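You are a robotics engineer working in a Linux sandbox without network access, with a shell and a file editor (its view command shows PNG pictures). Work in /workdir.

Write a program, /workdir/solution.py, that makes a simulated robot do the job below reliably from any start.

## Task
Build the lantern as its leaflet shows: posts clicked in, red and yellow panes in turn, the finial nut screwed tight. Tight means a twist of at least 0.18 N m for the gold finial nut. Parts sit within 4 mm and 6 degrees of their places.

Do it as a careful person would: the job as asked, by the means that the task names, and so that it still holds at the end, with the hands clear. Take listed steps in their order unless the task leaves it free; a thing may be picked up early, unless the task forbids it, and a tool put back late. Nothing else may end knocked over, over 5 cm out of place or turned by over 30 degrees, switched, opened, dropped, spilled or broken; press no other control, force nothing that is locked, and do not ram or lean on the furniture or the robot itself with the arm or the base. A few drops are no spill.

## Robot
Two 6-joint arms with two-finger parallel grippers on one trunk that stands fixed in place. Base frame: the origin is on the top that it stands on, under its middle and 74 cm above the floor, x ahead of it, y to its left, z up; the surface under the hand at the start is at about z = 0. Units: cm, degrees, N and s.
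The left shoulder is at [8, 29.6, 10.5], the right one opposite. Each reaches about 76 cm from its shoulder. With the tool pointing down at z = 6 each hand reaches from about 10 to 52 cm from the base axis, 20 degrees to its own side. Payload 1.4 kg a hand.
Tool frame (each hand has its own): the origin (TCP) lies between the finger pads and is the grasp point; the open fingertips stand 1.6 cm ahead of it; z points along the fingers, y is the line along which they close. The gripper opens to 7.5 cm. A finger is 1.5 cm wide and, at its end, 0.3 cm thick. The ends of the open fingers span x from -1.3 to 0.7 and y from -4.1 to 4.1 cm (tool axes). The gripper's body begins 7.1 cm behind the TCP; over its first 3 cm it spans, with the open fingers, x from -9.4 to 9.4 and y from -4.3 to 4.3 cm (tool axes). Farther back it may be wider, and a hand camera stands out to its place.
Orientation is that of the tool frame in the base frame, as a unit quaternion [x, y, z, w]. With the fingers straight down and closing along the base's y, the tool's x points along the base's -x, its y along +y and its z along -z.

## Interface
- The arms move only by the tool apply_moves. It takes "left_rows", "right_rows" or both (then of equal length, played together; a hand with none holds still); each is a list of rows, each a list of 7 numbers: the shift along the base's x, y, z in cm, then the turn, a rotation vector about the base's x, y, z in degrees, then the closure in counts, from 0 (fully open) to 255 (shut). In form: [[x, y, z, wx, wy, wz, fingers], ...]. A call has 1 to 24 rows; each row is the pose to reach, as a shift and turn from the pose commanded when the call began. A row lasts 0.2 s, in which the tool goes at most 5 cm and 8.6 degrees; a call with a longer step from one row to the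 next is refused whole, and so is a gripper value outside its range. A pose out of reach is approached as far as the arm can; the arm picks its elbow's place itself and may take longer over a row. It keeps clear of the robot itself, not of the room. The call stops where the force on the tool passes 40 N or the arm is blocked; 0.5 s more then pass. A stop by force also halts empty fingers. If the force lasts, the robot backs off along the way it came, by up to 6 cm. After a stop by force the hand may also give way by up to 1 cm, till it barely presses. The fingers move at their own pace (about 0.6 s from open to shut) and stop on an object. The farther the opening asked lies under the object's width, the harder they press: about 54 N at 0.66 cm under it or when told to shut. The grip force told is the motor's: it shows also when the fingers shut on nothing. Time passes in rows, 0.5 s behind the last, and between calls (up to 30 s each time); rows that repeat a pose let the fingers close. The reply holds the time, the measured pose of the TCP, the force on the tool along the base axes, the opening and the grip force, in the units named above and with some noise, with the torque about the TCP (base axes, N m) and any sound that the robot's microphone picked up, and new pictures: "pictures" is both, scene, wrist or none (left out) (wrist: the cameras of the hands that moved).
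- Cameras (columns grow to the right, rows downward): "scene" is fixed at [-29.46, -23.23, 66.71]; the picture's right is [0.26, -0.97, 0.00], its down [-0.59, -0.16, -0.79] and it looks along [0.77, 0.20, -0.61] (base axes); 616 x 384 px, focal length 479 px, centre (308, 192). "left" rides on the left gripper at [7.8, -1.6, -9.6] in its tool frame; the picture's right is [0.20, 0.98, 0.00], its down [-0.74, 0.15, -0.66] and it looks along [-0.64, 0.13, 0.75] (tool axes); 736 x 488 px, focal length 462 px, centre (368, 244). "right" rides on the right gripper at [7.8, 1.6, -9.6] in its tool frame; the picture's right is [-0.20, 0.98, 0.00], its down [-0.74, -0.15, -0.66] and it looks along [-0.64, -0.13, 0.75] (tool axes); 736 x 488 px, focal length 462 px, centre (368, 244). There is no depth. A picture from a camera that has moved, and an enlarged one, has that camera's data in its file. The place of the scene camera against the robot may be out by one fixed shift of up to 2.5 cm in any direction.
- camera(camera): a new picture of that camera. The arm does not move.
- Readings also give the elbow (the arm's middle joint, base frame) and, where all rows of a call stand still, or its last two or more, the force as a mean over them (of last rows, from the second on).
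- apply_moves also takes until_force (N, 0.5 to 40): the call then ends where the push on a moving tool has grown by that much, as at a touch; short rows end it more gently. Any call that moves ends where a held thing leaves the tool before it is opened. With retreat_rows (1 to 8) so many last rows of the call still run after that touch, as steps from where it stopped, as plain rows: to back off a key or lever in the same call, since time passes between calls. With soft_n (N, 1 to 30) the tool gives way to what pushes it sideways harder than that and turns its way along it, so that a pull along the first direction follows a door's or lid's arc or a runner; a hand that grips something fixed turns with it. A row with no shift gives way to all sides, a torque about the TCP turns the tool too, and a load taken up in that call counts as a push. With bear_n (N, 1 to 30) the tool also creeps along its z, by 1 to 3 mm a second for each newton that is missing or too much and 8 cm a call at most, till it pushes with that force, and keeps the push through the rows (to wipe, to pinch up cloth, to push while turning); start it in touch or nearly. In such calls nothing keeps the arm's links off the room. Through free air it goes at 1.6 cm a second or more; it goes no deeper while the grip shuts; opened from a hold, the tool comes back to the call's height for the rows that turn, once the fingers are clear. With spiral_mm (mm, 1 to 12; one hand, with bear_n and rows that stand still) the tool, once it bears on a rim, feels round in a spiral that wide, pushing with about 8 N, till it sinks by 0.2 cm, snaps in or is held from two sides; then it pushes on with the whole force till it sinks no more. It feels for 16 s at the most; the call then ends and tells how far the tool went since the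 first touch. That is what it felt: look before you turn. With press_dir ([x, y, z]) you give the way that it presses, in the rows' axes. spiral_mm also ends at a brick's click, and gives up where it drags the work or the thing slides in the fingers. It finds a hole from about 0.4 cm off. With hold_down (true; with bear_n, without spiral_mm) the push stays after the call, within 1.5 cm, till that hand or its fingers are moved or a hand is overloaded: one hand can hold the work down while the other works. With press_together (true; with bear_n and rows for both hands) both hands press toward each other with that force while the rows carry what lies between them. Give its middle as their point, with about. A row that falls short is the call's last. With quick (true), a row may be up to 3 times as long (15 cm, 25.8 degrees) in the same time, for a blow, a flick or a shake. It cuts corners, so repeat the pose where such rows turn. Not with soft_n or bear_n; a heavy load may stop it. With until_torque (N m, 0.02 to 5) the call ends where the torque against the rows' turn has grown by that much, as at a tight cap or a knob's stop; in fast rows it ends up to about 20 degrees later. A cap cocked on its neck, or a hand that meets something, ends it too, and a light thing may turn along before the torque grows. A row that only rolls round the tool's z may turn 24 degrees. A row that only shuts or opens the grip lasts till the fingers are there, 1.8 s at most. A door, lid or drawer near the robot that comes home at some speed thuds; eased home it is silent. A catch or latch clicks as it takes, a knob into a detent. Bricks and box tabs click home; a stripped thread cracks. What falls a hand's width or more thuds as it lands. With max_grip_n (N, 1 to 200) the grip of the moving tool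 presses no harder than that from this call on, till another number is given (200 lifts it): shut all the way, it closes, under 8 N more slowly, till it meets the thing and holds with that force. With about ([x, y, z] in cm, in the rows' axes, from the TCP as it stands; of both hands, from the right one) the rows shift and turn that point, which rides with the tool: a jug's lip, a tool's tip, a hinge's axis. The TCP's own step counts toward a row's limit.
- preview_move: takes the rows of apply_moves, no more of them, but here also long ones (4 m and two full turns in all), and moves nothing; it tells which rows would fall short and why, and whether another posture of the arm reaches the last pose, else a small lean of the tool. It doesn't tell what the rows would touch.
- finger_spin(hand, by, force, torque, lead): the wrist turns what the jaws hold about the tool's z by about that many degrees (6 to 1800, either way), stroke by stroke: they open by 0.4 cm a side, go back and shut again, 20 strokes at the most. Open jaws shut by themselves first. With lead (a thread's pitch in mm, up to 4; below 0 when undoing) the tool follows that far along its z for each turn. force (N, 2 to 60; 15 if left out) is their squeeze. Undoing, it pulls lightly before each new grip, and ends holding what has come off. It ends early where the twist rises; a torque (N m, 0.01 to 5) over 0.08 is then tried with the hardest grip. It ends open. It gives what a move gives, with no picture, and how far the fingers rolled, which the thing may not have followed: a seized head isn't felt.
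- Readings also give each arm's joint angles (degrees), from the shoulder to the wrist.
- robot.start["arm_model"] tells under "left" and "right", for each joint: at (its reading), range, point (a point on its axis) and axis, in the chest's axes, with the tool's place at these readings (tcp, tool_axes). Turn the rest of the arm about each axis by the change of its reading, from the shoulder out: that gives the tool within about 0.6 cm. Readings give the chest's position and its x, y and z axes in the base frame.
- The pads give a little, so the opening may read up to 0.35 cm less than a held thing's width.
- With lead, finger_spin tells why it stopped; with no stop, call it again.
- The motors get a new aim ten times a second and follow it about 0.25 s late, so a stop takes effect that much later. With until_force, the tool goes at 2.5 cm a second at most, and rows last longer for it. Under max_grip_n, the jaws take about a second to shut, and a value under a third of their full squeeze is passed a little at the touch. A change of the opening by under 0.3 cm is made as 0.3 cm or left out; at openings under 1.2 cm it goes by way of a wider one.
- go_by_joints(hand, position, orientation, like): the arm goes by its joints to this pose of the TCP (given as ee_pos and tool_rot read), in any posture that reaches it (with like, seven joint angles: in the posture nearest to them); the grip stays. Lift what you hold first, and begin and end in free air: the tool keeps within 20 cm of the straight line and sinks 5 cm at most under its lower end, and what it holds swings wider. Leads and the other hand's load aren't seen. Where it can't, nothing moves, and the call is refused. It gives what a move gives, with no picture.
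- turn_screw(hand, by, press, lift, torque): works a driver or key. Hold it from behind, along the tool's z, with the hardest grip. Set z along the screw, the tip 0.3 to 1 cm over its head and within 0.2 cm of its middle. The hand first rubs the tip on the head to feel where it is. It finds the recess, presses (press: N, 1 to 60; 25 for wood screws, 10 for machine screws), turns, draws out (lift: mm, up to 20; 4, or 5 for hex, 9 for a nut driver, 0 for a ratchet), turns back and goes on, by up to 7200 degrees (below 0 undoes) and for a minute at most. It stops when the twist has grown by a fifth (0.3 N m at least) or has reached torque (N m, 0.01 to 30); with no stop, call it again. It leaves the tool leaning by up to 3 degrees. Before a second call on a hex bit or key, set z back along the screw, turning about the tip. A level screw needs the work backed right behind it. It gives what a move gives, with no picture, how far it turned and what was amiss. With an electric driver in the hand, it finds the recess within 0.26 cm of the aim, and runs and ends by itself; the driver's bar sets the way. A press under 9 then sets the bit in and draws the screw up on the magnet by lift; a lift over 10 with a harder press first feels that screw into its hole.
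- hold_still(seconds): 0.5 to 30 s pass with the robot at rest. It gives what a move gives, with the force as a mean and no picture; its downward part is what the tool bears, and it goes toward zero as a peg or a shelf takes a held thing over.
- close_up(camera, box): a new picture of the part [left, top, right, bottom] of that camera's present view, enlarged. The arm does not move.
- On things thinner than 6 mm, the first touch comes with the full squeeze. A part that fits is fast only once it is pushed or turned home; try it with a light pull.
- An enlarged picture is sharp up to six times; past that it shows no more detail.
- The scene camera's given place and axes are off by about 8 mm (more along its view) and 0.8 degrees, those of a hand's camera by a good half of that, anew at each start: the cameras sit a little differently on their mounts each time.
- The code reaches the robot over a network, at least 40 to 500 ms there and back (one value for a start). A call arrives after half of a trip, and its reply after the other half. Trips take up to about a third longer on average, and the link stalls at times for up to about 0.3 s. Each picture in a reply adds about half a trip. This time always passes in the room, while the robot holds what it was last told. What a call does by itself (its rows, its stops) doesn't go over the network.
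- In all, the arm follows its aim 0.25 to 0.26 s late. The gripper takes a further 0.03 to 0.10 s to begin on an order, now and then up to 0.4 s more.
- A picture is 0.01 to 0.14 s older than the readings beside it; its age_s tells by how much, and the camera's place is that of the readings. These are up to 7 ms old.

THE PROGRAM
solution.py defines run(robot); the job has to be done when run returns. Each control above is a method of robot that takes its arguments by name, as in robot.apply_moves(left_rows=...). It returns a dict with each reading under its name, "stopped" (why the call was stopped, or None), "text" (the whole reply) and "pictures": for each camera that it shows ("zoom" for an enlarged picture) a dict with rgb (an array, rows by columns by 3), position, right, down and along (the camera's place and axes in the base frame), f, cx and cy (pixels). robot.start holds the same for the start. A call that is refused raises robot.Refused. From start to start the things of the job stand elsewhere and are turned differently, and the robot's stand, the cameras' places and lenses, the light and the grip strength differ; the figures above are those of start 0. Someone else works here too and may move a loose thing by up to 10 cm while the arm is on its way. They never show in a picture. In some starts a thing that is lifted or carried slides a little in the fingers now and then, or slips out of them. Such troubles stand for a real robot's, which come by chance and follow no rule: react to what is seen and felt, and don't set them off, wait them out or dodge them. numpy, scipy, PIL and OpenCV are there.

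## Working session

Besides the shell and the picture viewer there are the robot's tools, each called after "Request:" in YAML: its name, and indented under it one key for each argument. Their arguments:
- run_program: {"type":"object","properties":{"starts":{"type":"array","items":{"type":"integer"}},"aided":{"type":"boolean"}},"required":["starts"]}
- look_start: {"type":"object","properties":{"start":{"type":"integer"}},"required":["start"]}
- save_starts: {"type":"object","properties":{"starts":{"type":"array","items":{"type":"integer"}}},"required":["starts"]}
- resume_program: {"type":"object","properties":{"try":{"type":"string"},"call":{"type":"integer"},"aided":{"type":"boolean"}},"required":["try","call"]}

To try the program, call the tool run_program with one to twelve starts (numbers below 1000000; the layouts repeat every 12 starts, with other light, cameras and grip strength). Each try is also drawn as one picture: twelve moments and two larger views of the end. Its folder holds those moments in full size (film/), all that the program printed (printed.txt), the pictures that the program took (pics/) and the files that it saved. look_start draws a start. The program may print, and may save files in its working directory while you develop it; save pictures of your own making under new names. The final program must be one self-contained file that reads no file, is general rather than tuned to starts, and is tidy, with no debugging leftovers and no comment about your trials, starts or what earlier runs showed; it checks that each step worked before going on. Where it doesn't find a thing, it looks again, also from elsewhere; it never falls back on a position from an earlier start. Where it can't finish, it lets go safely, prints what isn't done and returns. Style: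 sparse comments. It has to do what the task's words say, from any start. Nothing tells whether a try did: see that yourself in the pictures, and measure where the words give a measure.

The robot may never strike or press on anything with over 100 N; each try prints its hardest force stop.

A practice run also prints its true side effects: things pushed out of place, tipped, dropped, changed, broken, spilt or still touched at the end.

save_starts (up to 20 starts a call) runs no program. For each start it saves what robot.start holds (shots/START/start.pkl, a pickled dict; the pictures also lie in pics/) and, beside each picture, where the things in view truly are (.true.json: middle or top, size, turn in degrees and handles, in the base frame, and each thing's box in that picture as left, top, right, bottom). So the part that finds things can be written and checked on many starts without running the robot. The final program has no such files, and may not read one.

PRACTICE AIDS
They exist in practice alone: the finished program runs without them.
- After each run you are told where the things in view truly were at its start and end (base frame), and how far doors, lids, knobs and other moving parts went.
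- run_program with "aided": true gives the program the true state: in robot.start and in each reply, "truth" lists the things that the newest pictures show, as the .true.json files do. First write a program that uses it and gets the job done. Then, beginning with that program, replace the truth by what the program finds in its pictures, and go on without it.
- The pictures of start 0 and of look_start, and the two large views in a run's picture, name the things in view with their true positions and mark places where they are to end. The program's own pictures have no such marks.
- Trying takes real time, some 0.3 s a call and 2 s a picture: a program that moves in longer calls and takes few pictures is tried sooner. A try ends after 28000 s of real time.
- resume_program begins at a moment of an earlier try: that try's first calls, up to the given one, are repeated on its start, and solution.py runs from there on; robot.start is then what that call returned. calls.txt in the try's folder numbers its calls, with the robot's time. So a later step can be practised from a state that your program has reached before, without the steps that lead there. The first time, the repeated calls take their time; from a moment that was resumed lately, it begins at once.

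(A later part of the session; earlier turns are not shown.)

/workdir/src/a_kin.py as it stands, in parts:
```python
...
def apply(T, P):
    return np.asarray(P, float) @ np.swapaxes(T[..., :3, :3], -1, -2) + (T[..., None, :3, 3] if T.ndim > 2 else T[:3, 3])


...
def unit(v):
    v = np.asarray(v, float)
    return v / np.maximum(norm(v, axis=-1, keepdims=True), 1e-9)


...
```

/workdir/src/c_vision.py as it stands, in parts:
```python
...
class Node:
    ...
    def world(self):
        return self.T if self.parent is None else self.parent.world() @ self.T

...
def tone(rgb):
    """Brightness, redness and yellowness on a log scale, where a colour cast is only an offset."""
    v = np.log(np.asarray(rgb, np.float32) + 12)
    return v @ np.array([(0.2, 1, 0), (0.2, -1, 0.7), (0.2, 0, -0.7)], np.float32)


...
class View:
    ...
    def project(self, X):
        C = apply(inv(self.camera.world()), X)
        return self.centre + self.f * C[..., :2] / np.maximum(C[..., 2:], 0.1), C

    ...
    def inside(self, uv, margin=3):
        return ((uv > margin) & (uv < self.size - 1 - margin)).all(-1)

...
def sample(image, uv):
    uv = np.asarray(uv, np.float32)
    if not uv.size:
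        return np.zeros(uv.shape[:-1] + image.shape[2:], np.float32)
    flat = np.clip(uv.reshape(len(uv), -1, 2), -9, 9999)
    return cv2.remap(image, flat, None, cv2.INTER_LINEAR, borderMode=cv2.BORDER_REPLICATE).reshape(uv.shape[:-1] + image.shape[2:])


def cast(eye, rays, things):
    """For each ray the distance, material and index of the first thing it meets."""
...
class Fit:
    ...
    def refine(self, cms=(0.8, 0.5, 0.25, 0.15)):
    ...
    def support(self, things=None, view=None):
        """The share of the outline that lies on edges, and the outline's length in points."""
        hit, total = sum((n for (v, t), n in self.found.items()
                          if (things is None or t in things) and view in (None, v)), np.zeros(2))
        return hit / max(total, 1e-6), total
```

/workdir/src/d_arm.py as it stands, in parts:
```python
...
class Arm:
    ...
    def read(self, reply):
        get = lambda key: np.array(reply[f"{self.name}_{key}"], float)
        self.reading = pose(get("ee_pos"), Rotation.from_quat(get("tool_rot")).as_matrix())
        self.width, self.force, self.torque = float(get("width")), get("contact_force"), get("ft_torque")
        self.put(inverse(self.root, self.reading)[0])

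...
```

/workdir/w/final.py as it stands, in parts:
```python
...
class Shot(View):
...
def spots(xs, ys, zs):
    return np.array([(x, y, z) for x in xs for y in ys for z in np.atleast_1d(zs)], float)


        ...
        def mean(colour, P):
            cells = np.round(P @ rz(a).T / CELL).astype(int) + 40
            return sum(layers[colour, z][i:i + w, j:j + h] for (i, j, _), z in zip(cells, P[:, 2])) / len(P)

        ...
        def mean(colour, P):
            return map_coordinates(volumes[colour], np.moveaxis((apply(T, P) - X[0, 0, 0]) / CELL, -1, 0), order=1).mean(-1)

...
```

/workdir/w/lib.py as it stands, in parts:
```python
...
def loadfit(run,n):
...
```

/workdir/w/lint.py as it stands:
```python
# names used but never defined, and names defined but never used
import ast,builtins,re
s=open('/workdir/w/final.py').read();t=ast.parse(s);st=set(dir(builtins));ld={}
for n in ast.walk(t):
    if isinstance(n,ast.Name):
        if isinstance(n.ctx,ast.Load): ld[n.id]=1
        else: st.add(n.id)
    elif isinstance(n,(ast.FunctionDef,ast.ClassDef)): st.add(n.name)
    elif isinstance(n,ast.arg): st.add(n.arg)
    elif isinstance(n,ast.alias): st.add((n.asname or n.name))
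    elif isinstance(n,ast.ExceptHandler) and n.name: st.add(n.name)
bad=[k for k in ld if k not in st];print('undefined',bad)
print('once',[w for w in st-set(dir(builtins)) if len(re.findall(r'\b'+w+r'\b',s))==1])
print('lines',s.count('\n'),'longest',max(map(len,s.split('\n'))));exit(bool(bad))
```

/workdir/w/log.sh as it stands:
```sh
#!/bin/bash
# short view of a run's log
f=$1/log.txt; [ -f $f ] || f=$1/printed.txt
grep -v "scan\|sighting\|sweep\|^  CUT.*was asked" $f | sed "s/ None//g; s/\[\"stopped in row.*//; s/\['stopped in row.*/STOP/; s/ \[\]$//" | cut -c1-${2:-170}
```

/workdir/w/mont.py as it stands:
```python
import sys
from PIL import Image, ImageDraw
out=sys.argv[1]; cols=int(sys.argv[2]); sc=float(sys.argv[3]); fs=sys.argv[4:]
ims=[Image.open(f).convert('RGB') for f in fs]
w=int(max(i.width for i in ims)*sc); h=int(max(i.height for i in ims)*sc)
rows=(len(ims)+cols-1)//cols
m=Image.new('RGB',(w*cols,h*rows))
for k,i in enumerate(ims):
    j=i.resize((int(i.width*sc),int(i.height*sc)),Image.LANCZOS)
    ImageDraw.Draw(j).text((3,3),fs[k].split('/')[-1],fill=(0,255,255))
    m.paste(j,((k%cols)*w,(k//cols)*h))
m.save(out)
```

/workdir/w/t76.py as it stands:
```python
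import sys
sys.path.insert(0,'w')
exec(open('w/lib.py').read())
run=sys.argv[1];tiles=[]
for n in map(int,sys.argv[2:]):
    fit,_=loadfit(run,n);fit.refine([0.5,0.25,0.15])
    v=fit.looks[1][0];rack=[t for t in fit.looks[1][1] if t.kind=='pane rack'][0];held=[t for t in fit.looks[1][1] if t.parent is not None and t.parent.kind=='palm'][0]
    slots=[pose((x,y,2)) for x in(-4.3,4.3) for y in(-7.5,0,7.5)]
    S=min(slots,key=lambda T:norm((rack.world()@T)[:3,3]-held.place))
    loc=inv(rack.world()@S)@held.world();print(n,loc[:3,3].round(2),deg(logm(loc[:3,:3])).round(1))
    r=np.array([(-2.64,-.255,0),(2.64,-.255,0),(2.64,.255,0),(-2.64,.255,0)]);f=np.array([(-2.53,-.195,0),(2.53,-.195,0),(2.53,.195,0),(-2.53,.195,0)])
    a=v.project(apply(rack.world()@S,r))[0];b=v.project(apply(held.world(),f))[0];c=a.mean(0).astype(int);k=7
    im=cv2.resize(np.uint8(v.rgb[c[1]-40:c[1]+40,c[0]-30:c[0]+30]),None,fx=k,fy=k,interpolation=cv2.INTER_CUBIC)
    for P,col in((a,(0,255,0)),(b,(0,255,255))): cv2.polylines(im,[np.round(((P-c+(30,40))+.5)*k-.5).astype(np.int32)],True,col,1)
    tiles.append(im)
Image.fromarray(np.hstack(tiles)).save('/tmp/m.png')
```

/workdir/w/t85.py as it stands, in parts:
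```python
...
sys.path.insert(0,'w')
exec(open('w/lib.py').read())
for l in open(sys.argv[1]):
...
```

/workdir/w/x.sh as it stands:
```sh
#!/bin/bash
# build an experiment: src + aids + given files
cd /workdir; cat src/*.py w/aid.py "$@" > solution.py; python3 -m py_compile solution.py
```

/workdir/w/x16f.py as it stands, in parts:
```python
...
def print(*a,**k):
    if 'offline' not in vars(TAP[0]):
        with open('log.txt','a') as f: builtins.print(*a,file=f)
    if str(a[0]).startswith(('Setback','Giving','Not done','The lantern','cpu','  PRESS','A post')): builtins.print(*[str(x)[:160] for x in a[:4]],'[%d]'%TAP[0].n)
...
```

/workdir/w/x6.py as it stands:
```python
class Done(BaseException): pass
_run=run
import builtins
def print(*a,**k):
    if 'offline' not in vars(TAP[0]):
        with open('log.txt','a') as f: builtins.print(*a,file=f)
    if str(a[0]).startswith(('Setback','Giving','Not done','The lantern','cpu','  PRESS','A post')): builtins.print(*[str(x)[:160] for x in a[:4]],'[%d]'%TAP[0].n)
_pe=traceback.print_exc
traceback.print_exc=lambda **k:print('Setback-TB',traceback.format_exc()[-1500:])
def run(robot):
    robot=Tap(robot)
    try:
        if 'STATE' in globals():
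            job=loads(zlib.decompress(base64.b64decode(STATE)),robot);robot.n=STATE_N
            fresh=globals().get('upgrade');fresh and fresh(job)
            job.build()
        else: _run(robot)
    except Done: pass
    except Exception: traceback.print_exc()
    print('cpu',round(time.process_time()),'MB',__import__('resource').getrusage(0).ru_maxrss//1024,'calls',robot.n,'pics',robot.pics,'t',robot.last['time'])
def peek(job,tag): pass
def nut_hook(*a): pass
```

```bash
cd /workdir && w/x.sh w/x6.py && python3 w/lint.py 2>&1 | tail -3
```

```text
undefined []
once ['run']
lines 2215 longest 143
```

Request:
run_program:
  starts: [364,358,343,346,366,367]

```text
start 364: the program ran to its end; ended at 1304 s after 853 calls; force stops 0; side effects: none; picture: runs/057_start364/film.png
truly, at the start (base frame, cm): lantern base middle [23.4, -10.6, 7.2], turned 94.0 degrees; red lantern pane middle [29.9, -33.0, 5.1], turned -89.0 degrees; yellow lantern pane middle [30.0, -41.6, 5.1], turned -89.0 degrees; red lantern pane middle [37.5, -41.5, 5.1], turned -89.0 degrees; yellow lantern pane middle [37.4, -32.9, 5.1], turned -89.0 degrees; red lantern pane middle [44.9, -32.8, 5.1], turned -89.0 degrees; yellow lantern pane middle [45.0, -41.4, 5.1], turned -89.0 degrees; ring light middle [49.8, 14.5, 2.2], turned -154.0 degrees; lantern roof middle [47.8, -15.4, 1.9], turned -100.0 degrees; lantern post middle [26.4, 20.6, 5.3], turned -91.0 degrees; lantern post middle [26.3, 13.6, 5.3], turned -91.0 degrees; lantern post middle [33.4, 20.4, 5.3], turned -91.0 degrees; lantern post middle [33.3, 13.4, 5.3], turned -91.0 degrees; lantern post middle [40.4, 20.3, 5.3], turned -91.0 degrees; lantern post middle [40.3, 13.3, 5.3], turned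 -91.0 degrees; gold finial nut middle [44.3, 2.8, 1.3], turned 176.0 degrees
truly, at the end (base frame, cm): lantern base middle [22.8, -10.8, 7.2], turned 94.0 degrees; yellow lantern pane middle [19.3, -5.6, 5.7], turned 34.0 degrees; red lantern pane middle [25.6, -5.2, 5.7], turned -26.0 degrees; lantern roof middle [22.8, -10.7, 11.6], turned -86.0 degrees; lantern post middle [22.3, -3.6, 5.9], turned -97.0 degrees; lantern post middle [28.8, -6.7, 5.9], turned -126.0 degrees; gold finial nut middle [22.8, -10.8, 15.3], turned -59.0 degrees; fork carton middle [31.0, 29.4, 2.8], turned -90.0 degrees; short gold divider middle [31.0, 33.4, 1.8], turned 0.0 degrees; long gold divider middle [38.5, 36.9, 1.8], turned 0.0 degrees; pane holder middle [37.5, -37.2, 1.0], turned -89.0 degrees; divider holder middle [38.5, 32.7, 0.7], turned -90.0 degrees; post holder middle [33.4, 16.9, 1.0], turned -91.0 degrees; short gold divider middle [46.0, 29.9, 1.8], turned 0.0 degrees; short gold divider middle [46.0, 33.4, 1.8], turned 0.0 degrees; long red box middle [31.5, 58.4, 1.7], turned -90.0 degrees
Setback: the ring is not seen where it was [52]
The lantern is built. [853]
cpu 85 MB 243 [853]

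start 358: the program ran to its end; ended at 1905 s after 1365 calls; force stops 0; side effects: none; picture: runs/057_start358/film.png
truly, at the start (base frame, cm): lantern base middle [22.9, -9.8, 7.2], turned 79.0 degrees; red lantern pane middle [36.2, -27.3, 5.1], turned -96.0 degrees; yellow lantern pane middle [35.3, -35.9, 5.1], turned -96.0 degrees; red lantern pane middle [42.8, -36.7, 5.1], turned -96.0 degrees; yellow lantern pane middle [43.7, -28.1, 5.1], turned -96.0 degrees; red lantern pane middle [51.1, -28.9, 5.1], turned -96.0 degrees; yellow lantern pane middle [50.2, -37.4, 5.1], turned -96.0 degrees; ring light middle [57.2, 16.0, 2.2], turned 59.0 degrees; lantern roof middle [51.4, -9.0, 1.9], turned -85.0 degrees; lantern post middle [23.6, 24.0, 5.3], turned -115.0 degrees; lantern post middle [20.6, 17.6, 5.3], turned -115.0 degrees; lantern post middle [29.9, 21.0, 5.3], turned -115.0 degrees; lantern post middle [27.0, 14.7, 5.3], turned -115.0 degrees; lantern post middle [36.3, 18.1, 5.3], turned -115.0 degrees; lantern post middle [33.4, 11.7, 5.3], turned -115.0 degrees; gold finial nut middle [36.0, -7.7, 1.3], turned 101.0 degrees
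truly, at the end (base frame, cm): lantern base middle [21.5, -18.1, 7.2], turned 79.0 degrees; red lantern pane middle [15.4, -16.9, 5.7], turned -101.0 degrees; yellow lantern pane middle [19.5, -12.2, 5.7], turned -161.0 degrees; lantern roof middle [21.4, -18.1, 11.6], turned -41.0 degrees; lantern post middle [22.9, -11.1, 5.9], turned -153.0 degrees; lantern post middle [16.1, -13.4, 5.9], turned 167.0 degrees; lantern post middle [14.7, -20.5, 5.9], turned -177.0 degrees; gold finial nut middle [21.5, -18.1, 15.3], turned 160.0 degrees; fork carton middle [31.0, 34.4, 2.8], turned -90.0 degrees; short gold divider middle [31.0, 38.4, 1.8], turned 0.0 degrees; post holder middle [28.5, 17.9, 1.0], turned -115.0 degrees; divider holder middle [38.5, 37.7, 0.7], turned -90.0 degrees; long gold divider middle [38.5, 41.9, 1.8], turned 0.0 degrees; pane holder middle [43.2, -32.4, 1.0], turned -96.0 degrees; short gold divider middle [46.0, 34.9, 1.8], turned 0.0 degrees; short gold divider middle [46.0, 38.4, 1.8], turned 0.0 degrees
Setback: the red does not sit right [580]
Setback: the red does not go in [1039]
The lantern is built. [1365]
cpu 138 MB 259 [1365]

start 343: the program ran to its end; ended at 1263 s after 853 calls; force stops 0; side effects: none; picture: runs/057_start343/film.png
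truly, at the start (base frame, cm): lantern base middle [32.0, -11.0, 7.2], turned -90.0 degrees; red lantern pane middle [36.1, -26.1, 5.1], turned -102.0 degrees; yellow lantern pane middle [34.3, -34.5, 5.1], turned -102.0 degrees; red lantern pane middle [41.7, -36.1, 5.1], turned -102.0 degrees; yellow lantern pane middle [43.5, -27.7, 5.1], turned -102.0 degrees; red lantern pane middle [50.8, -29.3, 5.1], turned -102.0 degrees; yellow lantern pane middle [49.0, -37.7, 5.1], turned -102.0 degrees; ring light middle [16.7, -4.5, 2.2], turned 152.0 degrees; lantern roof middle [50.7, -10.6, 1.9], turned -90.0 degrees; lantern post middle [29.2, 22.1, 5.3], turned -108.0 degrees; lantern post middle [27.0, 15.5, 5.3], turned -108.0 degrees; lantern post middle [35.8, 19.9, 5.3], turned -108.0 degrees; lantern post middle [33.6, 13.3, 5.3], turned -108.0 degrees; lantern post middle [42.5, 17.7, 5.3], turned -108.0 degrees; lantern post middle [40.2, 11.1, 5.3], turned -108.0 degrees; gold finial nut middle [54.6, 17.9, 1.3], turned -147.0 degrees
truly, at the end (base frame, cm): lantern base middle [31.5, -11.0, 7.2], turned -91.0 degrees; red lantern pane middle [25.1, -10.9, 5.7], turned -91.0 degrees; yellow lantern pane middle [28.5, -5.5, 5.7], turned -152.0 degrees; red lantern pane middle [34.8, -5.7, 5.7], turned 149.0 degrees; lantern roof middle [31.6, -10.9, 11.6], turned -92.0 degrees; lantern post middle [25.2, -14.5, 5.9], turned -153.0 degrees; lantern post middle [37.9, -7.6, 5.9], turned -141.0 degrees; lantern post middle [25.4, -7.3, 5.9], turned -172.0 degrees; lantern post middle [31.7, -3.8, 5.9], turned -132.0 degrees; gold finial nut middle [31.5, -11.0, 15.3], turned -116.0 degrees; fork carton middle [31.0, 34.4, 2.8], turned -90.0 degrees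; short gold divider middle [31.0, 38.4, 1.8], turned 0.0 degrees; divider holder middle [38.5, 37.7, 0.7], turned -90.0 degrees; long gold divider middle [38.5, 41.9, 1.8], turned 0.0 degrees; post holder middle [34.7, 16.6, 1.0], turned -108.0 degrees; pane holder middle [42.6, -31.9, 1.0], turned -102.0 degrees
The lantern is built. [853]
cpu 77 MB 253 [853]

start 346: the program ran to its end; ended at 1389 s after 1016 calls; force stops 0; side effects: none; picture: runs/057_start346/film.png
truly, at the start (base frame, cm): lantern base middle [22.9, -9.8, 7.2], turned 79.0 degrees; red lantern pane middle [36.2, -27.3, 5.1], turned -96.0 degrees; yellow lantern pane middle [35.3, -35.9, 5.1], turned -96.0 degrees; red lantern pane middle [42.8, -36.7, 5.1], turned -96.0 degrees; yellow lantern pane middle [43.7, -28.1, 5.1], turned -96.0 degrees; red lantern pane middle [51.1, -28.9, 5.1], turned -96.0 degrees; yellow lantern pane middle [50.2, -37.4, 5.1], turned -96.0 degrees; ring light middle [57.2, 16.0, 2.2], turned 59.0 degrees; lantern roof middle [51.4, -9.0, 1.9], turned -85.0 degrees; lantern post middle [23.6, 24.0, 5.3], turned -115.0 degrees; lantern post middle [20.6, 17.6, 5.3], turned -115.0 degrees; lantern post middle [29.9, 21.0, 5.3], turned -115.0 degrees; lantern post middle [27.0, 14.7, 5.3], turned -115.0 degrees; lantern post middle [36.3, 18.1, 5.3], turned -115.0 degrees; lantern post middle [33.4, 11.7, 5.3], turned -115.0 degrees; gold finial nut middle [36.0, -7.7, 1.3], turned 101.0 degrees
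truly, at the end (base frame, cm): lantern base middle [23.2, -9.3, 7.2], turned 75.0 degrees; red lantern pane middle [17.1, -7.8, 5.7], turned -104.0 degrees; yellow lantern pane middle [21.5, -3.4, 5.7], turned -165.0 degrees; yellow lantern pane middle [29.2, -10.9, 5.7], turned -104.0 degrees; lantern roof middle [23.2, -9.4, 11.6], turned -44.0 degrees; lantern post middle [16.2, -11.3, 5.9], turned -170.0 degrees; lantern post middle [18.0, -4.3, 5.9], turned 166.0 degrees; lantern post middle [25.0, -2.4, 5.9], turned -146.0 degrees; lantern post middle [30.1, -7.4, 5.9], turned -125.0 degrees; gold finial nut middle [23.2, -9.3, 15.3], turned -141.0 degrees; fork carton middle [31.0, 34.4, 2.8], turned -90.0 degrees; short gold divider middle [31.0, 38.4, 1.8], turned 0.0 degrees; post holder middle [28.5, 17.9, 1.0], turned -115.0 degrees; divider holder middle [38.5, 37.7, 0.7], turned -90.0 degrees; long gold divider middle [38.5, 41.9, 1.8], turned 0.0 degrees; pane holder middle [43.2, -32.4, 1.0], turned -96.0 degrees
The lantern is built. [1016]
cpu 126 MB 260 [1016]

start 366: the program ran to its end; ended at 1248 s after 800 calls; force stops 0; side effects: none; picture: runs/057_start366/film.png
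truly, at the start (base frame, cm): lantern base middle [23.6, -12.6, 7.2], turned 23.0 degrees; red lantern pane middle [25.8, -32.8, 5.1], turned -89.0 degrees; yellow lantern pane middle [26.0, -41.4, 5.1], turned -89.0 degrees; red lantern pane middle [33.5, -41.2, 5.1], turned -89.0 degrees; yellow lantern pane middle [33.3, -32.6, 5.1], turned -89.0 degrees; red lantern pane middle [40.8, -32.4, 5.1], turned -89.0 degrees; yellow lantern pane middle [41.0, -41.0, 5.1], turned -89.0 degrees; ring light middle [51.6, -31.9, 2.2], turned -72.0 degrees; lantern roof middle [46.9, -13.1, 1.9], turned -94.0 degrees; lantern post middle [17.0, 21.3, 5.3], turned -99.0 degrees; lantern post middle [15.9, 14.4, 5.3], turned -99.0 degrees; lantern post middle [23.9, 20.3, 5.3], turned -99.0 degrees; lantern post middle [22.9, 13.3, 5.3], turned -99.0 degrees; lantern post middle [30.9, 19.2, 5.3], turned -99.0 degrees; lantern post middle [29.8, 12.3, 5.3], turned -99.0 degrees; gold finial nut middle [54.1, 9.7, 1.3], turned -113.0 degrees
truly, at the end (base frame, cm): lantern base middle [23.1, -12.9, 7.2], turned 22.0 degrees; yellow lantern pane middle [20.7, -7.1, 5.7], turned 23.0 degrees; red lantern pane middle [16.9, -12.1, 5.7], turned 83.0 degrees; lantern roof middle [23.1, -12.8, 11.6], turned -98.0 degrees; lantern post middle [24.0, -5.7, 5.9], turned -108.0 degrees; lantern post middle [17.4, -8.5, 5.9], turned -176.0 degrees; gold finial nut middle [23.1, -12.9, 15.3], turned 176.0 degrees; fork carton middle [26.0, 29.4, 2.8], turned -90.0 degrees; short gold divider middle [26.0, 33.4, 1.8], turned 0.0 degrees; long gold divider middle [33.5, 36.9, 1.8], turned 0.0 degrees; pane holder middle [33.4, -36.9, 1.0], turned -89.0 degrees; divider holder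 middle [33.5, 32.7, 0.7], turned -90.0 degrees; short gold divider middle [41.0, 29.9, 1.8], turned 0.0 degrees; short gold divider middle [41.0, 33.4, 1.8], turned 0.0 degrees; post holder middle [23.4, 16.8, 1.0], turned -99.0 degrees; long red box middle [26.5, 58.4, 1.7], turned -90.0 degrees
The lantern is built. [800]
cpu 69 MB 268 [800]

start 367: the program ran to its end; ended at 1120 s after 820 calls; force stops 0; side effects: none; picture: runs/057_start367/film.png
truly, at the start (base frame, cm): lantern base middle [32.0, -11.0, 7.2], turned -90.0 degrees; red lantern pane middle [36.1, -26.1, 5.1], turned -102.0 degrees; yellow lantern pane middle [34.3, -34.5, 5.1], turned -102.0 degrees; red lantern pane middle [41.7, -36.1, 5.1], turned -102.0 degrees; yellow lantern pane middle [43.5, -27.7, 5.1], turned -102.0 degrees; red lantern pane middle [50.8, -29.3, 5.1], turned -102.0 degrees; yellow lantern pane middle [49.0, -37.7, 5.1], turned -102.0 degrees; ring light middle [16.7, -4.5, 2.2], turned 152.0 degrees; lantern roof middle [50.7, -10.6, 1.9], turned -90.0 degrees; lantern post middle [29.2, 22.1, 5.3], turned -108.0 degrees; lantern post middle [27.0, 15.5, 5.3], turned -108.0 degrees; lantern post middle [35.8, 19.9, 5.3], turned -108.0 degrees; lantern post middle [33.6, 13.3, 5.3], turned -108.0 degrees; lantern post middle [42.5, 17.7, 5.3], turned -108.0 degrees; lantern post middle [40.2, 11.1, 5.3], turned -108.0 degrees; gold finial nut middle [54.6, 17.9, 1.3], turned -147.0 degrees
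truly, at the end (base frame, cm): lantern base middle [31.8, -11.1, 7.2], turned -90.0 degrees; lantern roof middle [31.9, -11.1, 11.6], turned -93.0 degrees; gold finial nut middle [31.8, -11.1, 15.3], turned 178.0 degrees; fork carton middle [31.0, 34.4, 2.8], turned -90.0 degrees; short gold divider middle [31.0, 38.4, 1.8], turned 0.0 degrees; divider holder middle [38.5, 37.7, 0.7], turned -90.0 degrees; long gold divider middle [38.5, 41.9, 1.8], turned 0.0 degrees; post holder middle [34.7, 16.6, 1.0], turned -108.0 degrees; pane holder middle [42.6, -31.9, 1.0], turned -102.0 degrees; short gold divider middle [46.0, 34.9, 1.8], turned 0.0 degrees; short gold divider middle [46.0, 38.4, 1.8], turned 0.0 degrees
The lantern is built. [820]
cpu 73 MB 260 [820]
```

```bash
cd /workdir && grep -h "^mount" runs/057_start*/log.txt; for d in runs/057_start*; do echo $d $(grep -h "creep 0.7\|CHECKPOINT" $d/log.txt | awk '/CHECK/{if(n)printf "%d ",n;n=0;next}{n++}END{print ""}'); done; w/log.sh runs/057_start358 200 | grep -n "CHECKPOINT\|Setback\|^RED\|^YELLOW\|slid\|FOUND\|SEATED"
```

```text
mount left [0.91 0.97] [ 0.14 -0.01  0.16]
mount right [0.65 0.97] [ 0.19 -0.23 -0.36]
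mount left [0.87 0.95] [ 0.11 -0.5   0.69]
mount right [0.72 0.96] [-0.34 -0.22 -0.39]
mount left [0.85 0.97] [ 0.17 -0.04 -0.11]
mount right [0.74 0.97] [ 0.15 -0.02  0.08]
mount left [0.88 0.96] [-0.11 -0.06  0.6 ]
mount right [0.62 0.93] [-0.59  0.12  1.38]
mount left [0.8  0.97] [-0.4  -0.51 -0.03]
mount right [0.85 0.97] [ 0.01 -0.43 -0.28]
mount left [0.86 0.97] [-0.2 -0.3 -0.2]
mount right [0.61 0.96] [-0.22 -0.04 -1.06]
runs/057_start343 1 1 1 1 1 1 1 1
runs/057_start346 1 1 1 1 1 1 1 5 1 1
runs/057_start358 1 2 1 1 1 1 1 2 1 1 11 1 1 1
runs/057_start364 1 1 4 1 1 3
runs/057_start366 1 1 3 4 1 1
runs/057_start367 1 1 1 1 1 1 1 1
4:CHECKPOINT 82 t=181
19:CHECKPOINT 114 t=228
34:CHECKPOINT 148 t=276
52:CHECKPOINT 184 t=322
72:CHECKPOINT 224 t=388
91:CHECKPOINT 272 t=463
104:CHECKPOINT 304 t=516
119:CHECKPOINT 337 t=556
133:CHECKPOINT 374 t=603
134:RED  [ 17.6 -16.5   1.1] 7.1 right lean 10.0 10.0
146:CHECKPOINT 412 t=651
147:RED DETOUR [ 37.9 -26.9   0.5] 6.7 right lean 25.0 25.0
157:  slid [0.42 0.99] [1.1 8.2]
166:CHECKPOINT 472 t=713
167:RED DETOUR [ 27.8 -12.8   1.1] 3.0 right lean 6.0 5.0
180:CHECKPOINT 507 t=764
181:RED  [ 25.9 -23.5   1.1] 9.3 right lean 15.0 15.0
193:CHECKPOINT 546 t=812
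194:RED DETOUR [ 38.  -26.9   0.5] 5.8 right lean 15.0 15.0
206:Setback: the red does not sit right
212:CHECKPOINT 605 t=911
213:RED  [ 27.7 -12.8   1.1] 6.1 right lean 4.0 0.0
226:CHECKPOINT 638 t=947
227:YELLOW DETOUR [ 29.9 -18.7   1.1] 3.3 right lean 20.0 20.0
241:CHECKPOINT 676 t=997
242:YELLOW  [ 19.7 -22.4   1.1] 3.8 left lean 50.0 50.0
259:CHECKPOINT 734 t=1065
260:YELLOW DETOUR [ 38.  -26.8   0.5] 7.7 right lean 10.0 10.0
272:CHECKPOINT 777 t=1114
273:YELLOW  [ 21.4 -11.8   1.1] 9.6 right lean 10.0 10.0
285:CHECKPOINT 810 t=1156
286:YELLOW DETOUR [ 37.4 -35.3   0.5] 5.3 right lean 35.0 35.0
341:Setback: the red does not go in
347:CHECKPOINT 1063 t=1397
356:CHECKPOINT 1089 t=1423
357:YELLOW DETOUR [ 37.3 -35.3   0.5] 6.8 right lean 10.0 10.0
369:CHECKPOINT 1122 t=1462
370:YELLOW  [ 29.8 -18.8   1.1] 10.1 right lean 15.0 15.0
382:CHECKPOINT 1160 t=1511
396:CHECKPOINT 1188 t=1546
402:CHECKPOINT 1207 t=1583
```

```bash
cd /workdir && w/log.sh runs/057_start358 200 | sed -n '193,212p;285,356p' | grep -v "miss\|review"
```

```text
CHECKPOINT 546 t=812
RED DETOUR [ 38.  -26.9   0.5] 5.8 right lean 15.0 15.0
  [551] fix pane rack: 0.98:50 all 0.99:246 palm(3.8,0.5) pane rack(0.4,0.0)
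  [554] fix pane rack: 0.98:37 all 0.96:257 palm(0.6,0.1) pane rack(0.3,0.1)
  [556] closed right lag [-0.6 -0.2  1.3] F [ 0.3 -1.   0.5] tq [-0.03  0.01  0.01] w 5.04
  watch 624 13.8 [[41. 10. 22.]] [-46.  -3. 113.  16. -16.  88.]
  [562] fix pane rack: 0.93:55/1.00:130 all 0.98:305 | 1.00:76/0.95:39 all 0.96:208 palm(2.4,0.2) palm(4.5,0.8) red(1.1,0.7) pane rack(0.6,0.1)
  [568] fix pane rack: 0.94:69/0.96:128 all 0.96:337 | 1.00:78/0.92:37 all 0.96:201 | 1.00:120/0.96:97 all 0.99:279 palm(0.7,0.1) palm(0.3,0.1) red(0.8,0.7) pane rack(0.2,0.0)
  [575] creep 0.7 at [0.08 0.02 0.78] right lag [-1.5  0.2  2. ] F [0.9 0.5 1.3] tq [-0.04  0.03  0.01] w 5.04
  [576] lower -0.1 at [ 0.02  0.01 -0.03] right lag [-1.5  0.3  2.2] F [1.3 0.2 3.4] tq [0.07 0.04 0.  ] w 5.04
  [580] fix pane rack: 1.00:72 all 0.95:303 | 1.00:78 all 0.94:227 palm(2.1,0.4) palm(1.1,0.1) pane rack(0.3,0.1)
  confirm red [  0.84 109.25] 0.88 3.8
Setback: the red does not sit right
CHECKPOINT 605 t=911
CHECKPOINT 810 t=1156
YELLOW DETOUR [ 37.4 -35.3   0.5] 5.3 right lean 35.0 35.0
  [815] fix pane rack: 1.00:22 all 1.00:106 palm(6.3,0.9) pane rack(0.6,0.2)
  [818] fix pane rack: 1.00:44 all 0.99:155 palm(0.4,0.1) pane rack(0.1,0.1)
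  [822] closed right lag [-0.1  0.3  0.4] F [-1.6  0.   0. ] tq [ 0.03 -0.04 -0.02] w 5.04
  watch 619 12.9 [[35. -3. 22.]] [-65.  13.  93.  10.   2.  66.]
  [828] fix pane rack: 1.00:44/0.98:119 all 0.99:164 | 1.00:24/0.97:36 all 0.98:61 palm(3.8,0.9) palm(6.2,0.8) yellow(1.4,0.8) pane rack(0.6,0.1)
  [833] fix pane rack: 1.00:49/1.00:118 all 1.00:167 | 0.56:23/0.84:35 all 0.73:59 | 0.91:62/0.92:87 all 0.91:150 palm(1.1,0.2) palm(0.9,0.1) yellow(0.9,0.7) pane rack(0.7,0.2)
  [844] creep 0.7 at [0.37 0.02 1.45] right lag [ 5.4 -0.5  7. ] F [ 0.8 -0.6  6. ] tq [0.13 0.09 0.02] w 5.04
  [850] fix pane rack: 1.00:48/0.99:119 all 0.99:167 | 0.59:23/0.95:36 all 0.81:60 | 0.91:61/0.99:88 all 0.95:149 palm(0.2,0.1) palm(0.4,0.1) yellow(6.7,5.0) pane rack(0.3,0.0)
  [855] fix pane rack: 1.00:47/0.99:120 all 0.99:168 | 0.63:23/1.00:35 all 0.85:59 | 0.91:63/0.99:86 all 0.95:149 palm(0.5,0.1) palm(0.3,0.0) yellow(0.6,0.6) pane rack(0.3,0.0)
  [862] creep 0.7 at [0.41 0.06 1.49] right lag [5.4 0.1 7.1] F [ 2.1 -0.3  5.4] tq [-0.11  0.13 -0.02] w 5.04
  [868] fix pane rack: 1.00:44/0.99:119 all 0.99:164 | 0.59:23/1.00:35 all 0.84:59 | 0.91:62/1.00:89 all 0.96:151 palm(0.2,0.0) palm(0.1,0.1) yellow(6.0,4.5) pane rack(0.1,0.0)
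  [872] fix pane rack: 1.00:42/0.98:119 all 0.98:161 | 0.59:23/1.00:35 all 0.84:59 | 0.91:64/0.95:85 all 0.93:149 palm(1.0,0.3) palm(0.2,0.0) yellow(0.3,0.6) pane rack(0.2,0.0)
  [879] creep 0.7 at [ 0.33 -0.02  1.48] right lag [ 4.8 -0.1  7.1] F [ 2.4 -0.2  4.4] tq [-0.02  0.12 -0.04] w 5.04
  [884] fix pane rack: 1.00:41/0.96:119 all 0.97:160 | 0.70:23/1.00:35 all 0.88:59 | 0.91:63/1.00:87 all 0.96:150 palm(0.3,0.1) palm(0.1,0.1) yellow(4.9,3.5) pane rack(0.1,0.1)
  [888] fix pane rack: 1.00:38/0.96:120 all 0.97:159 | 0.59:23/1.00:35 all 0.84:59 | 0.90:65/0.97:85 all 0.94:151 palm(0.8,0.2) palm(0.2,0.1) yellow(0.3,0.7) pane rack(0.4,0.1)
  [899] creep 0.7 at [0.24 0.   1.49] right lag [4.2 0.1 7.4] F [1.8 0.8 4.5] tq [-0.01  0.1  -0.02] w 5.04
  [905] fix pane rack: 1.00:37/0.97:120 all 0.97:157 | 0.59:23/1.00:35 all 0.84:59 | 0.89:62/0.99:88 all 0.95:151 palm(1.2,0.2) palm(0.3,0.1) yellow(6.2,4.7) pane rack(0.8,0.1)
  [910] fix pane rack: 1.00:31/0.98:121 all 0.98:152 | 0.56:23/0.97:34 all 0.80:58 | 0.90:62/0.99:87 all 0.95:150 palm(0.9,0.4) palm(0.5,0.1) yellow(0.2,0.7) pane rack(0.8,0.1)
  [920] creep 0.7 at [ 0.21 -0.13  1.5 ] right lag [ 4.9 -0.3  8.3] F [2.5 0.7 4.7] tq [ 0.    0.11 -0.06] w 5.04
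  [926] fix pane rack: 1.00:33/0.99:121 all 0.99:155 | 0.58:23/0.95:35 all 0.80:59 | 0.90:64/0.98:89 all 0.94:153 palm(0.7,0.1) palm(0.3,0.1) yellow(7.4,5.4) pane rack(0.5,0.1)
  [931] fix pane rack: 1.00:25/0.98:121 all 0.99:147 | 0.63:23/1.00:34 all 0.85:58 | 0.91:64/0.97:87 all 0.94:151 palm(1.2,0.3) palm(0.3,0.1) yellow(0.3,0.8) pane rack(0.8,0.1)
  [942] creep 0.7 at [ 0.14 -0.13  1.55] right lag [ 3.4 -0.8  7.5] F [1.  0.1 4.7] tq [-0.07  0.1  -0.07] w 5.04
  [947] fix pane rack: 1.00:25/0.99:123 all 0.99:148 | 0.49:23/1.00:35 all 0.79:59 | 0.87:64/0.98:88 all 0.93:152 palm(0.4,0.2) palm(0.1,0.1) yellow(4.6,3.5) pane rack(0.1,0.2)
  [952] fix pane rack: 1.00:16/0.99:122 all 0.99:139 | 0.59:23/0.97:35 all 0.82:59 | 0.90:64/0.95:86 all 0.93:151 palm(0.8,0.1) palm(0.2,0.1) yellow(0.4,0.7) pane rack(0.4,0.1)
  [961] creep 0.7 at [ 0.06 -0.07  1.5 ] right lag [ 2.4 -0.5  7. ] F [1.1 0.3 3.4] tq [0.05 0.08 0.01] w 5.04
  [967] fix pane rack: 1.00:18/0.99:123 all 0.99:142 | 0.56:23/1.00:33 all 0.82:57 | 0.90:64/0.99:89 all 0.95:153 palm(0.6,0.1) palm(0.4,0.1) yellow(4.3,3.1) pane rack(0.3,0.0)
  [972] fix pane rack: 1.00:4/0.99:123 all 0.99:127 | 0.59:23/0.97:34 all 0.82:58 | 0.91:64/0.98:87 all 0.95:151 palm(0.1,0.1) palm(0.2,0.0) yellow(0.4,0.5) pane rack(0.1,0.0)
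  [981] creep 0.7 at [ 0.18 -0.08  1.54] right lag [ 1.8 -1.5  5.4] F [1.9 1.2 3.5] tq [-0.02  0.11 -0.05] w 5.04
  [986] fix pane rack: 1.00:0/0.98:124 all 0.98:125 | 0.61:24/0.89:34 all 0.77:59 | 0.88:64/0.95:86 all 0.92:150 palm(0.3,0.0) palm(0.2,0.0) yellow(2.3,1.7) pane rack(0.1,0.0)
  [999] creep 0.7 at [ 0.12 -0.    1.35] right lag [ 2.4 -1.1  6.7] F [1.6 0.1 4.4] tq [0.07 0.12 0.02] w 5.04
  [1004] fix pane rack: 0.00:0/0.98:123 all 0.98:123 | 0.68:24/0.94:34 all 0.83:59 | 0.89:64/0.89:86 all 0.89:151 palm(2.8,0.1) palm(0.4,0.0) yellow(2.5,1.9) pane rack(0.7,0.0)
  [1009] fix pane rack: 0.00:0/0.98:122 all 0.98:122 | 0.63:23/0.97:34 all 0.83:58 | 0.89:64/0.98:86 all 0.94:150 palm(1.9,0.1) palm(0.4,0.0) yellow(0.2,0.2) pane rack(0.4,0.1)
  [1021] creep 0.7 at [0.04 0.08 1.28] right lag [1.5 0.2 6. ] F [ 1.3 -0.1  2.9] tq [-0.02  0.1  -0.04] w 5.04
  [1026] fix pane rack: 0.00:0/0.99:123 all 0.99:123 | 0.71:24/0.94:34 all 0.85:59 | 0.90:64/0.93:86 all 0.92:150 palm(1.2,0.0) palm(0.5,0.1) yellow(2.2,1.7) pane rack(0.3,0.1)
  [1036] creep 0.7 at [ 0.11 -0.07  1.4 ] right lag [-0.1 -0.3  4.3] F [-0.8 -0.1  3.5] tq [-0.01  0.11 -0.02] w 5.04
Setback: the red does not go in
CHECKPOINT 1063 t=1397
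  watch 601 13.3 [[ 51. -10.  21.]] [-54.  45.  51.  17.  -9.  79.]
  [1068] fix pane rack: 0.00:0/0.98:123 all 0.98:123 | 1.00:46/0.90:52 all 0.95:98 palm(6.6,0.6) palm(6.8,1.0) yellow(2.3,1.4) pane rack(0.5,0.2)
  [1074] fix pane rack: 0.00:0/0.99:124 all 0.99:124 | 1.00:48/0.83:46 all 0.92:95 | 1.00:78/0.85:125 all 0.91:204 palm(0.7,0.0) palm(0.9,0.1) yellow(0.1,0.2) pane rack(0.1,0.2)
  [1084] creep 0.7 at [0.04 0.04 0.77] right lag [-1.2  1.  -0.7] F [0.2 0.  3.2] tq [0.01 0.09 0.  ] w 5.04
  [1085] lower -0.1 at [0.01 0.09 0.03] right lag [-1.2  1.9  0.2] F [-0.6 -0.8  2.8] tq [0.02 0.12 0.04] w 5.04
  [1089] fix pane rack: 0.00:0 all 1.00:88 | 1.00:48 all 0.95:94 palm(1.0,0.2) palm(0.9,0.1) pane rack(0.1,0.1)
  confirm yellow [  0.96 135.4 ] 0.09 1.3
CHECKPOINT 1089 t=1423
```

```bash
cd /workdir && python3 w/t76.py runs/057_start358 833 855 1074 && cp /tmp/m.png /tmp/m1.png; python3 w/mont.py /tmp/m.png 3 0.9 runs/057_start358/f0833_[012]_fix_pane_rack.jpg runs/057_start358/f1074_[012]_fix_pane_rack.jpg
```

```text
833 [-0.09  0.26  0.42] [  0.4  -1.  179.7]Traceback (most recent call last):
  File "/workdir/w/t76.py", line 13, in <module>
    im=cv2.resize(np.uint8(v.rgb[c[1]-40:c[1]+40,c[0]-30:c[0]+30]),None,fx=k,fy=k,interpolation=cv2.INTER_CUBIC)
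cv2.error: OpenCV(4.12.0) /io/opencv/modules/imgproc/src/resize.cpp:4208: error: (-215:Assertion failed) !ssize.empty() in function 'resize'
```

View /tmp/m.png

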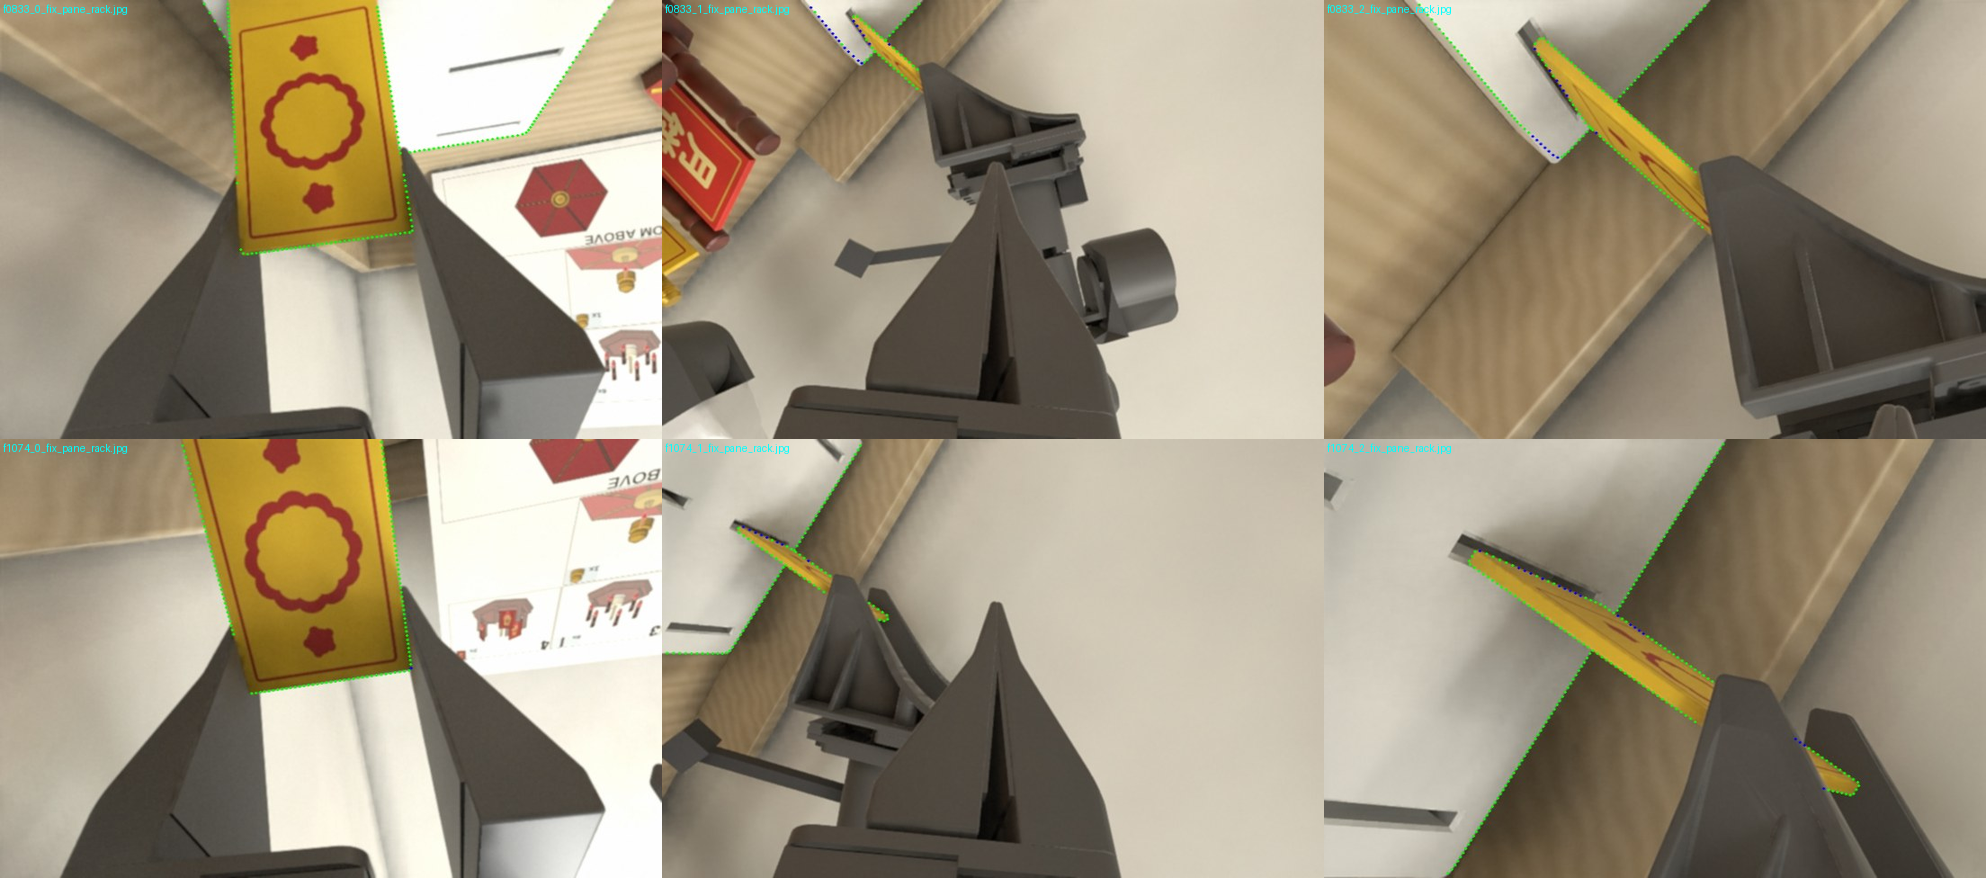

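```bash
cd /workdir && for d in runs/057_start* runs/056_start* runs/052_start*; do awk -v d=$d '/\] fix pane rack/{gsub(/[][]/,"",$1);print d,$1,gsub(/\|/,"|")+1}' $d/log.txt; done | grep -v 056_start364 > /tmp/rk.txt; wc -l /tmp/rk.txt; awk '{print $3}' /tmp/rk.txt | sort | uniq -c
cat > w/t86.py <<'EOF'
import sys
sys.path.insert(0,'w')
exec(open('w/lib.py').read())
# rectified pictures of empty slots
tiles=[];prof=[]
L=[l.split() for l in open('/tmp/rk.txt')]
rng=np.random.default_rng(0)
for run,n,k in [L[i] for i in rng.permutation(len(L))[:70]]:
    fit,_=loadfit(run,int(n));fit.refine([1.2,0.8,0.5,0.25,0.15])
    rack=[t for t in fit.looks[0][1] if t.kind=='pane rack'][0]
    for v,_ in fit.looks[-1:]:
        s,l=fit.support([rack],v)
        if s<0.95 or l<60: continue
        for x,y in product((-4.3,4.3),(-7.5,0,7.5)):
            X=apply(rack.world(),spots(x+np.arange(-3.4,3.41,0.025),y+np.arange(-0.9,0.91,0.025),2));uv,C=v.project(X)
            if not v.inside(uv).all() or v.f/C[:,2].mean()<20: continue
            who=cast(v.camera.place,unit(X[::37]-v.camera.place),fit.things)[2]
            if (who!=fit.things.index(rack)).any(): continue
            im=sample(v.rgb,uv.reshape(273,73,2));tiles.append(np.uint8(im));g=tone(im)[...,0];prof.append(g-np.median(g))
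print(len(tiles))
Image.fromarray(np.vstack([np.hstack(tiles[i:i+20]) for i in range(0,min(60,len(tiles)//20*20),20)])).save('/tmp/m.png')
P=np.array(prof);a=np.median(P[:,60:210].mean(1),0);b=np.median(P[:,:,30:43].mean(2),0)
print(np.c_[np.arange(-0.9,0.91,0.025),a][14:60:2].T.round(3));print(np.c_[np.arange(-3.4,3.41,0.025),b][np.r_[16:40:2,234:258:2]].T.round(3))
EOF
python3 w/t86.py
```

```text
466 /tmp/rk.txt
    318 1
     74 2
     74 3
18Traceback (most recent call last):
  File "/workdir/w/t86.py", line 21, in <module>
    Image.fromarray(np.vstack([np.hstack(tiles[i:i+20]) for i in range(0,min(60,len(tiles)//20*20),20)])).save('/tmp/m.png')
                    ~~~~~~~~~^^^^^^^^^^^^^^^^^^^^^^^^^^^^^^^^^^^^^^^^^^^^^^^^^^^^^^^^^^^^^^^^^^^^^^^^^^^
    return _nx.concatenate(arrs, 0, dtype=dtype, casting=casting)
           ~~~~~~~~~~~~~~~^^^^^^^^^^^^^^^^^^^^^^^^^^^^^^^^^^^^^^^
ValueError: need at least one array to concatenate
```

View /tmp/m.png

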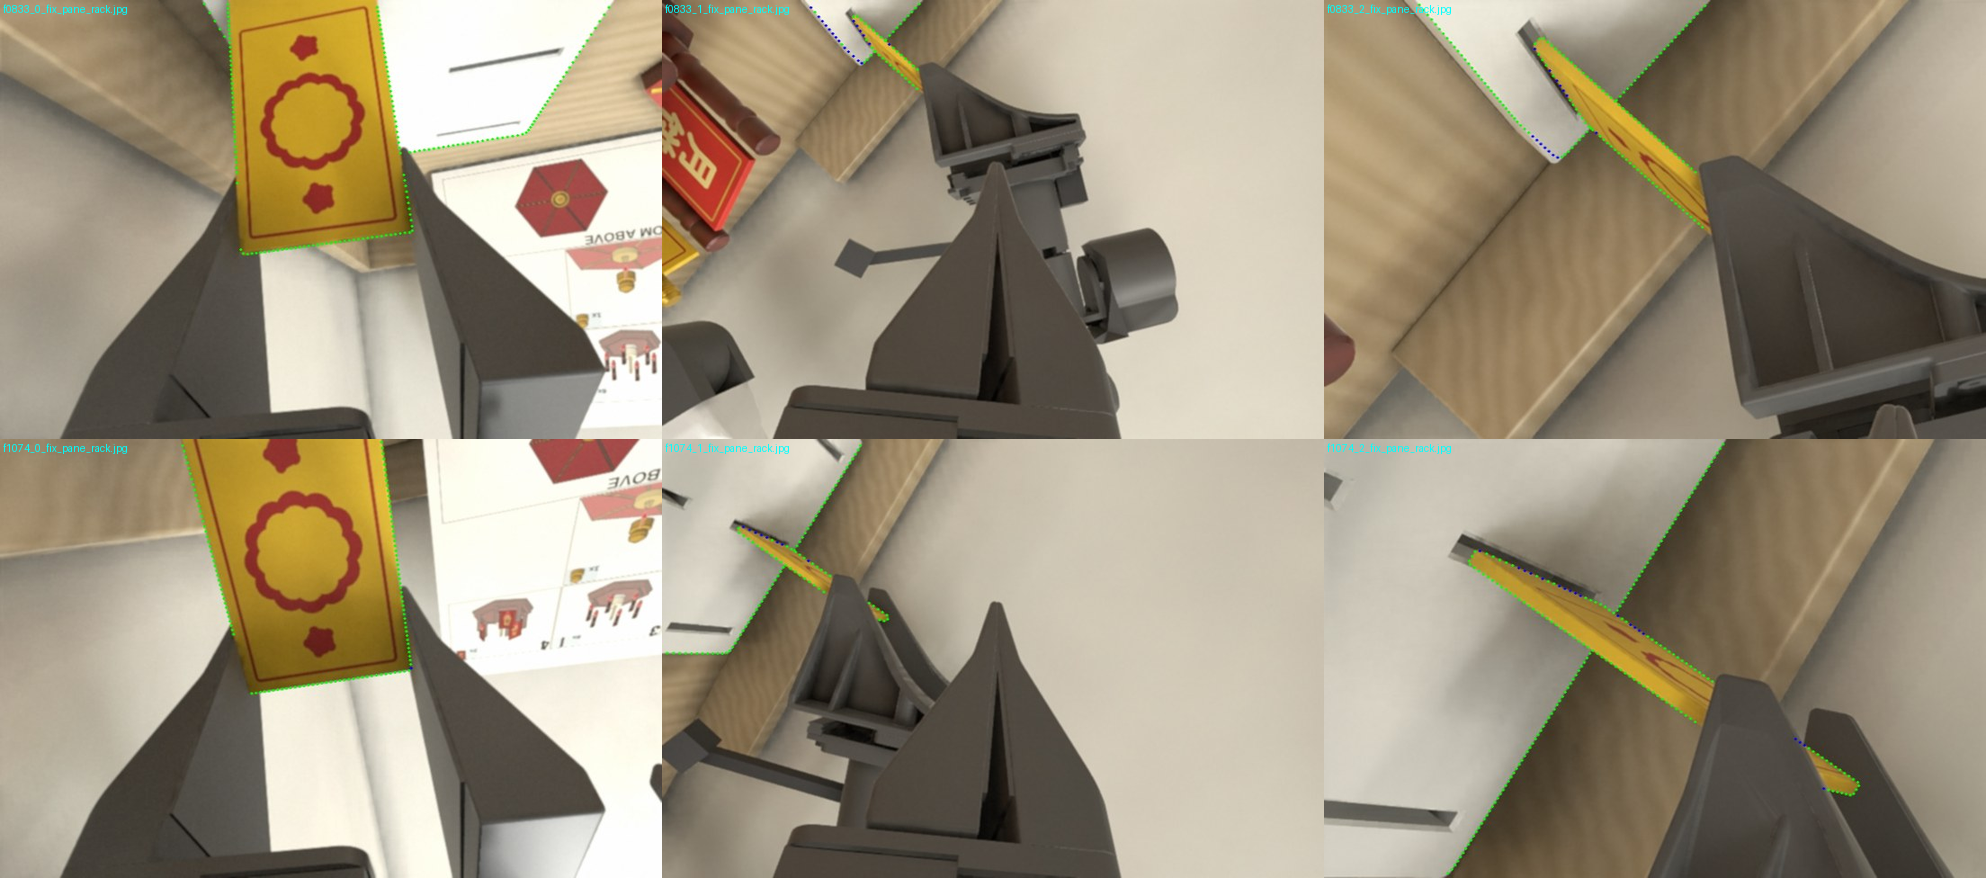

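```bash
cd /workdir && sed -i 's/\[:70\]/[:300]/; s/ or l<60/ or l<45/' w/t86.py && python3 w/t86.py
```

```text
71
[[-0.55 -0.5  -0.45 -0.4  -0.35 -0.3  -0.25 -0.2  -0.15 -0.1  -0.05  0.    0.05  0.1   0.15  0.2   0.25  0.3   0.35  0.4   0.45  0.5   0.55]
 [ 0.04  0.04  0.03  0.01 -0.02 -0.05 -0.09 -0.25 -0.44 -0.5  -0.51 -0.53 -0.53 -0.53 -0.54 -0.52 -0.4  -0.18 -0.07  0.01  0.03  0.03  0.03]]
[[-3.   -2.95 -2.9  -2.85 -2.8  -2.75 -2.7  -2.65 -2.6  -2.55 -2.5  -2.45  2.45  2.5   2.55  2.6   2.65  2.7   2.75  2.8   2.85  2.9   2.95  3.  ]
 [-0.01 -0.01 -0.01 -0.01 -0.02 -0.04 -0.07 -0.08 -0.13 -0.21 -0.35 -0.42 -0.61 -0.56 -0.46 -0.41 -0.34 -0.22 -0.08  0.    0.04  0.06  0.07  0.07]]
```

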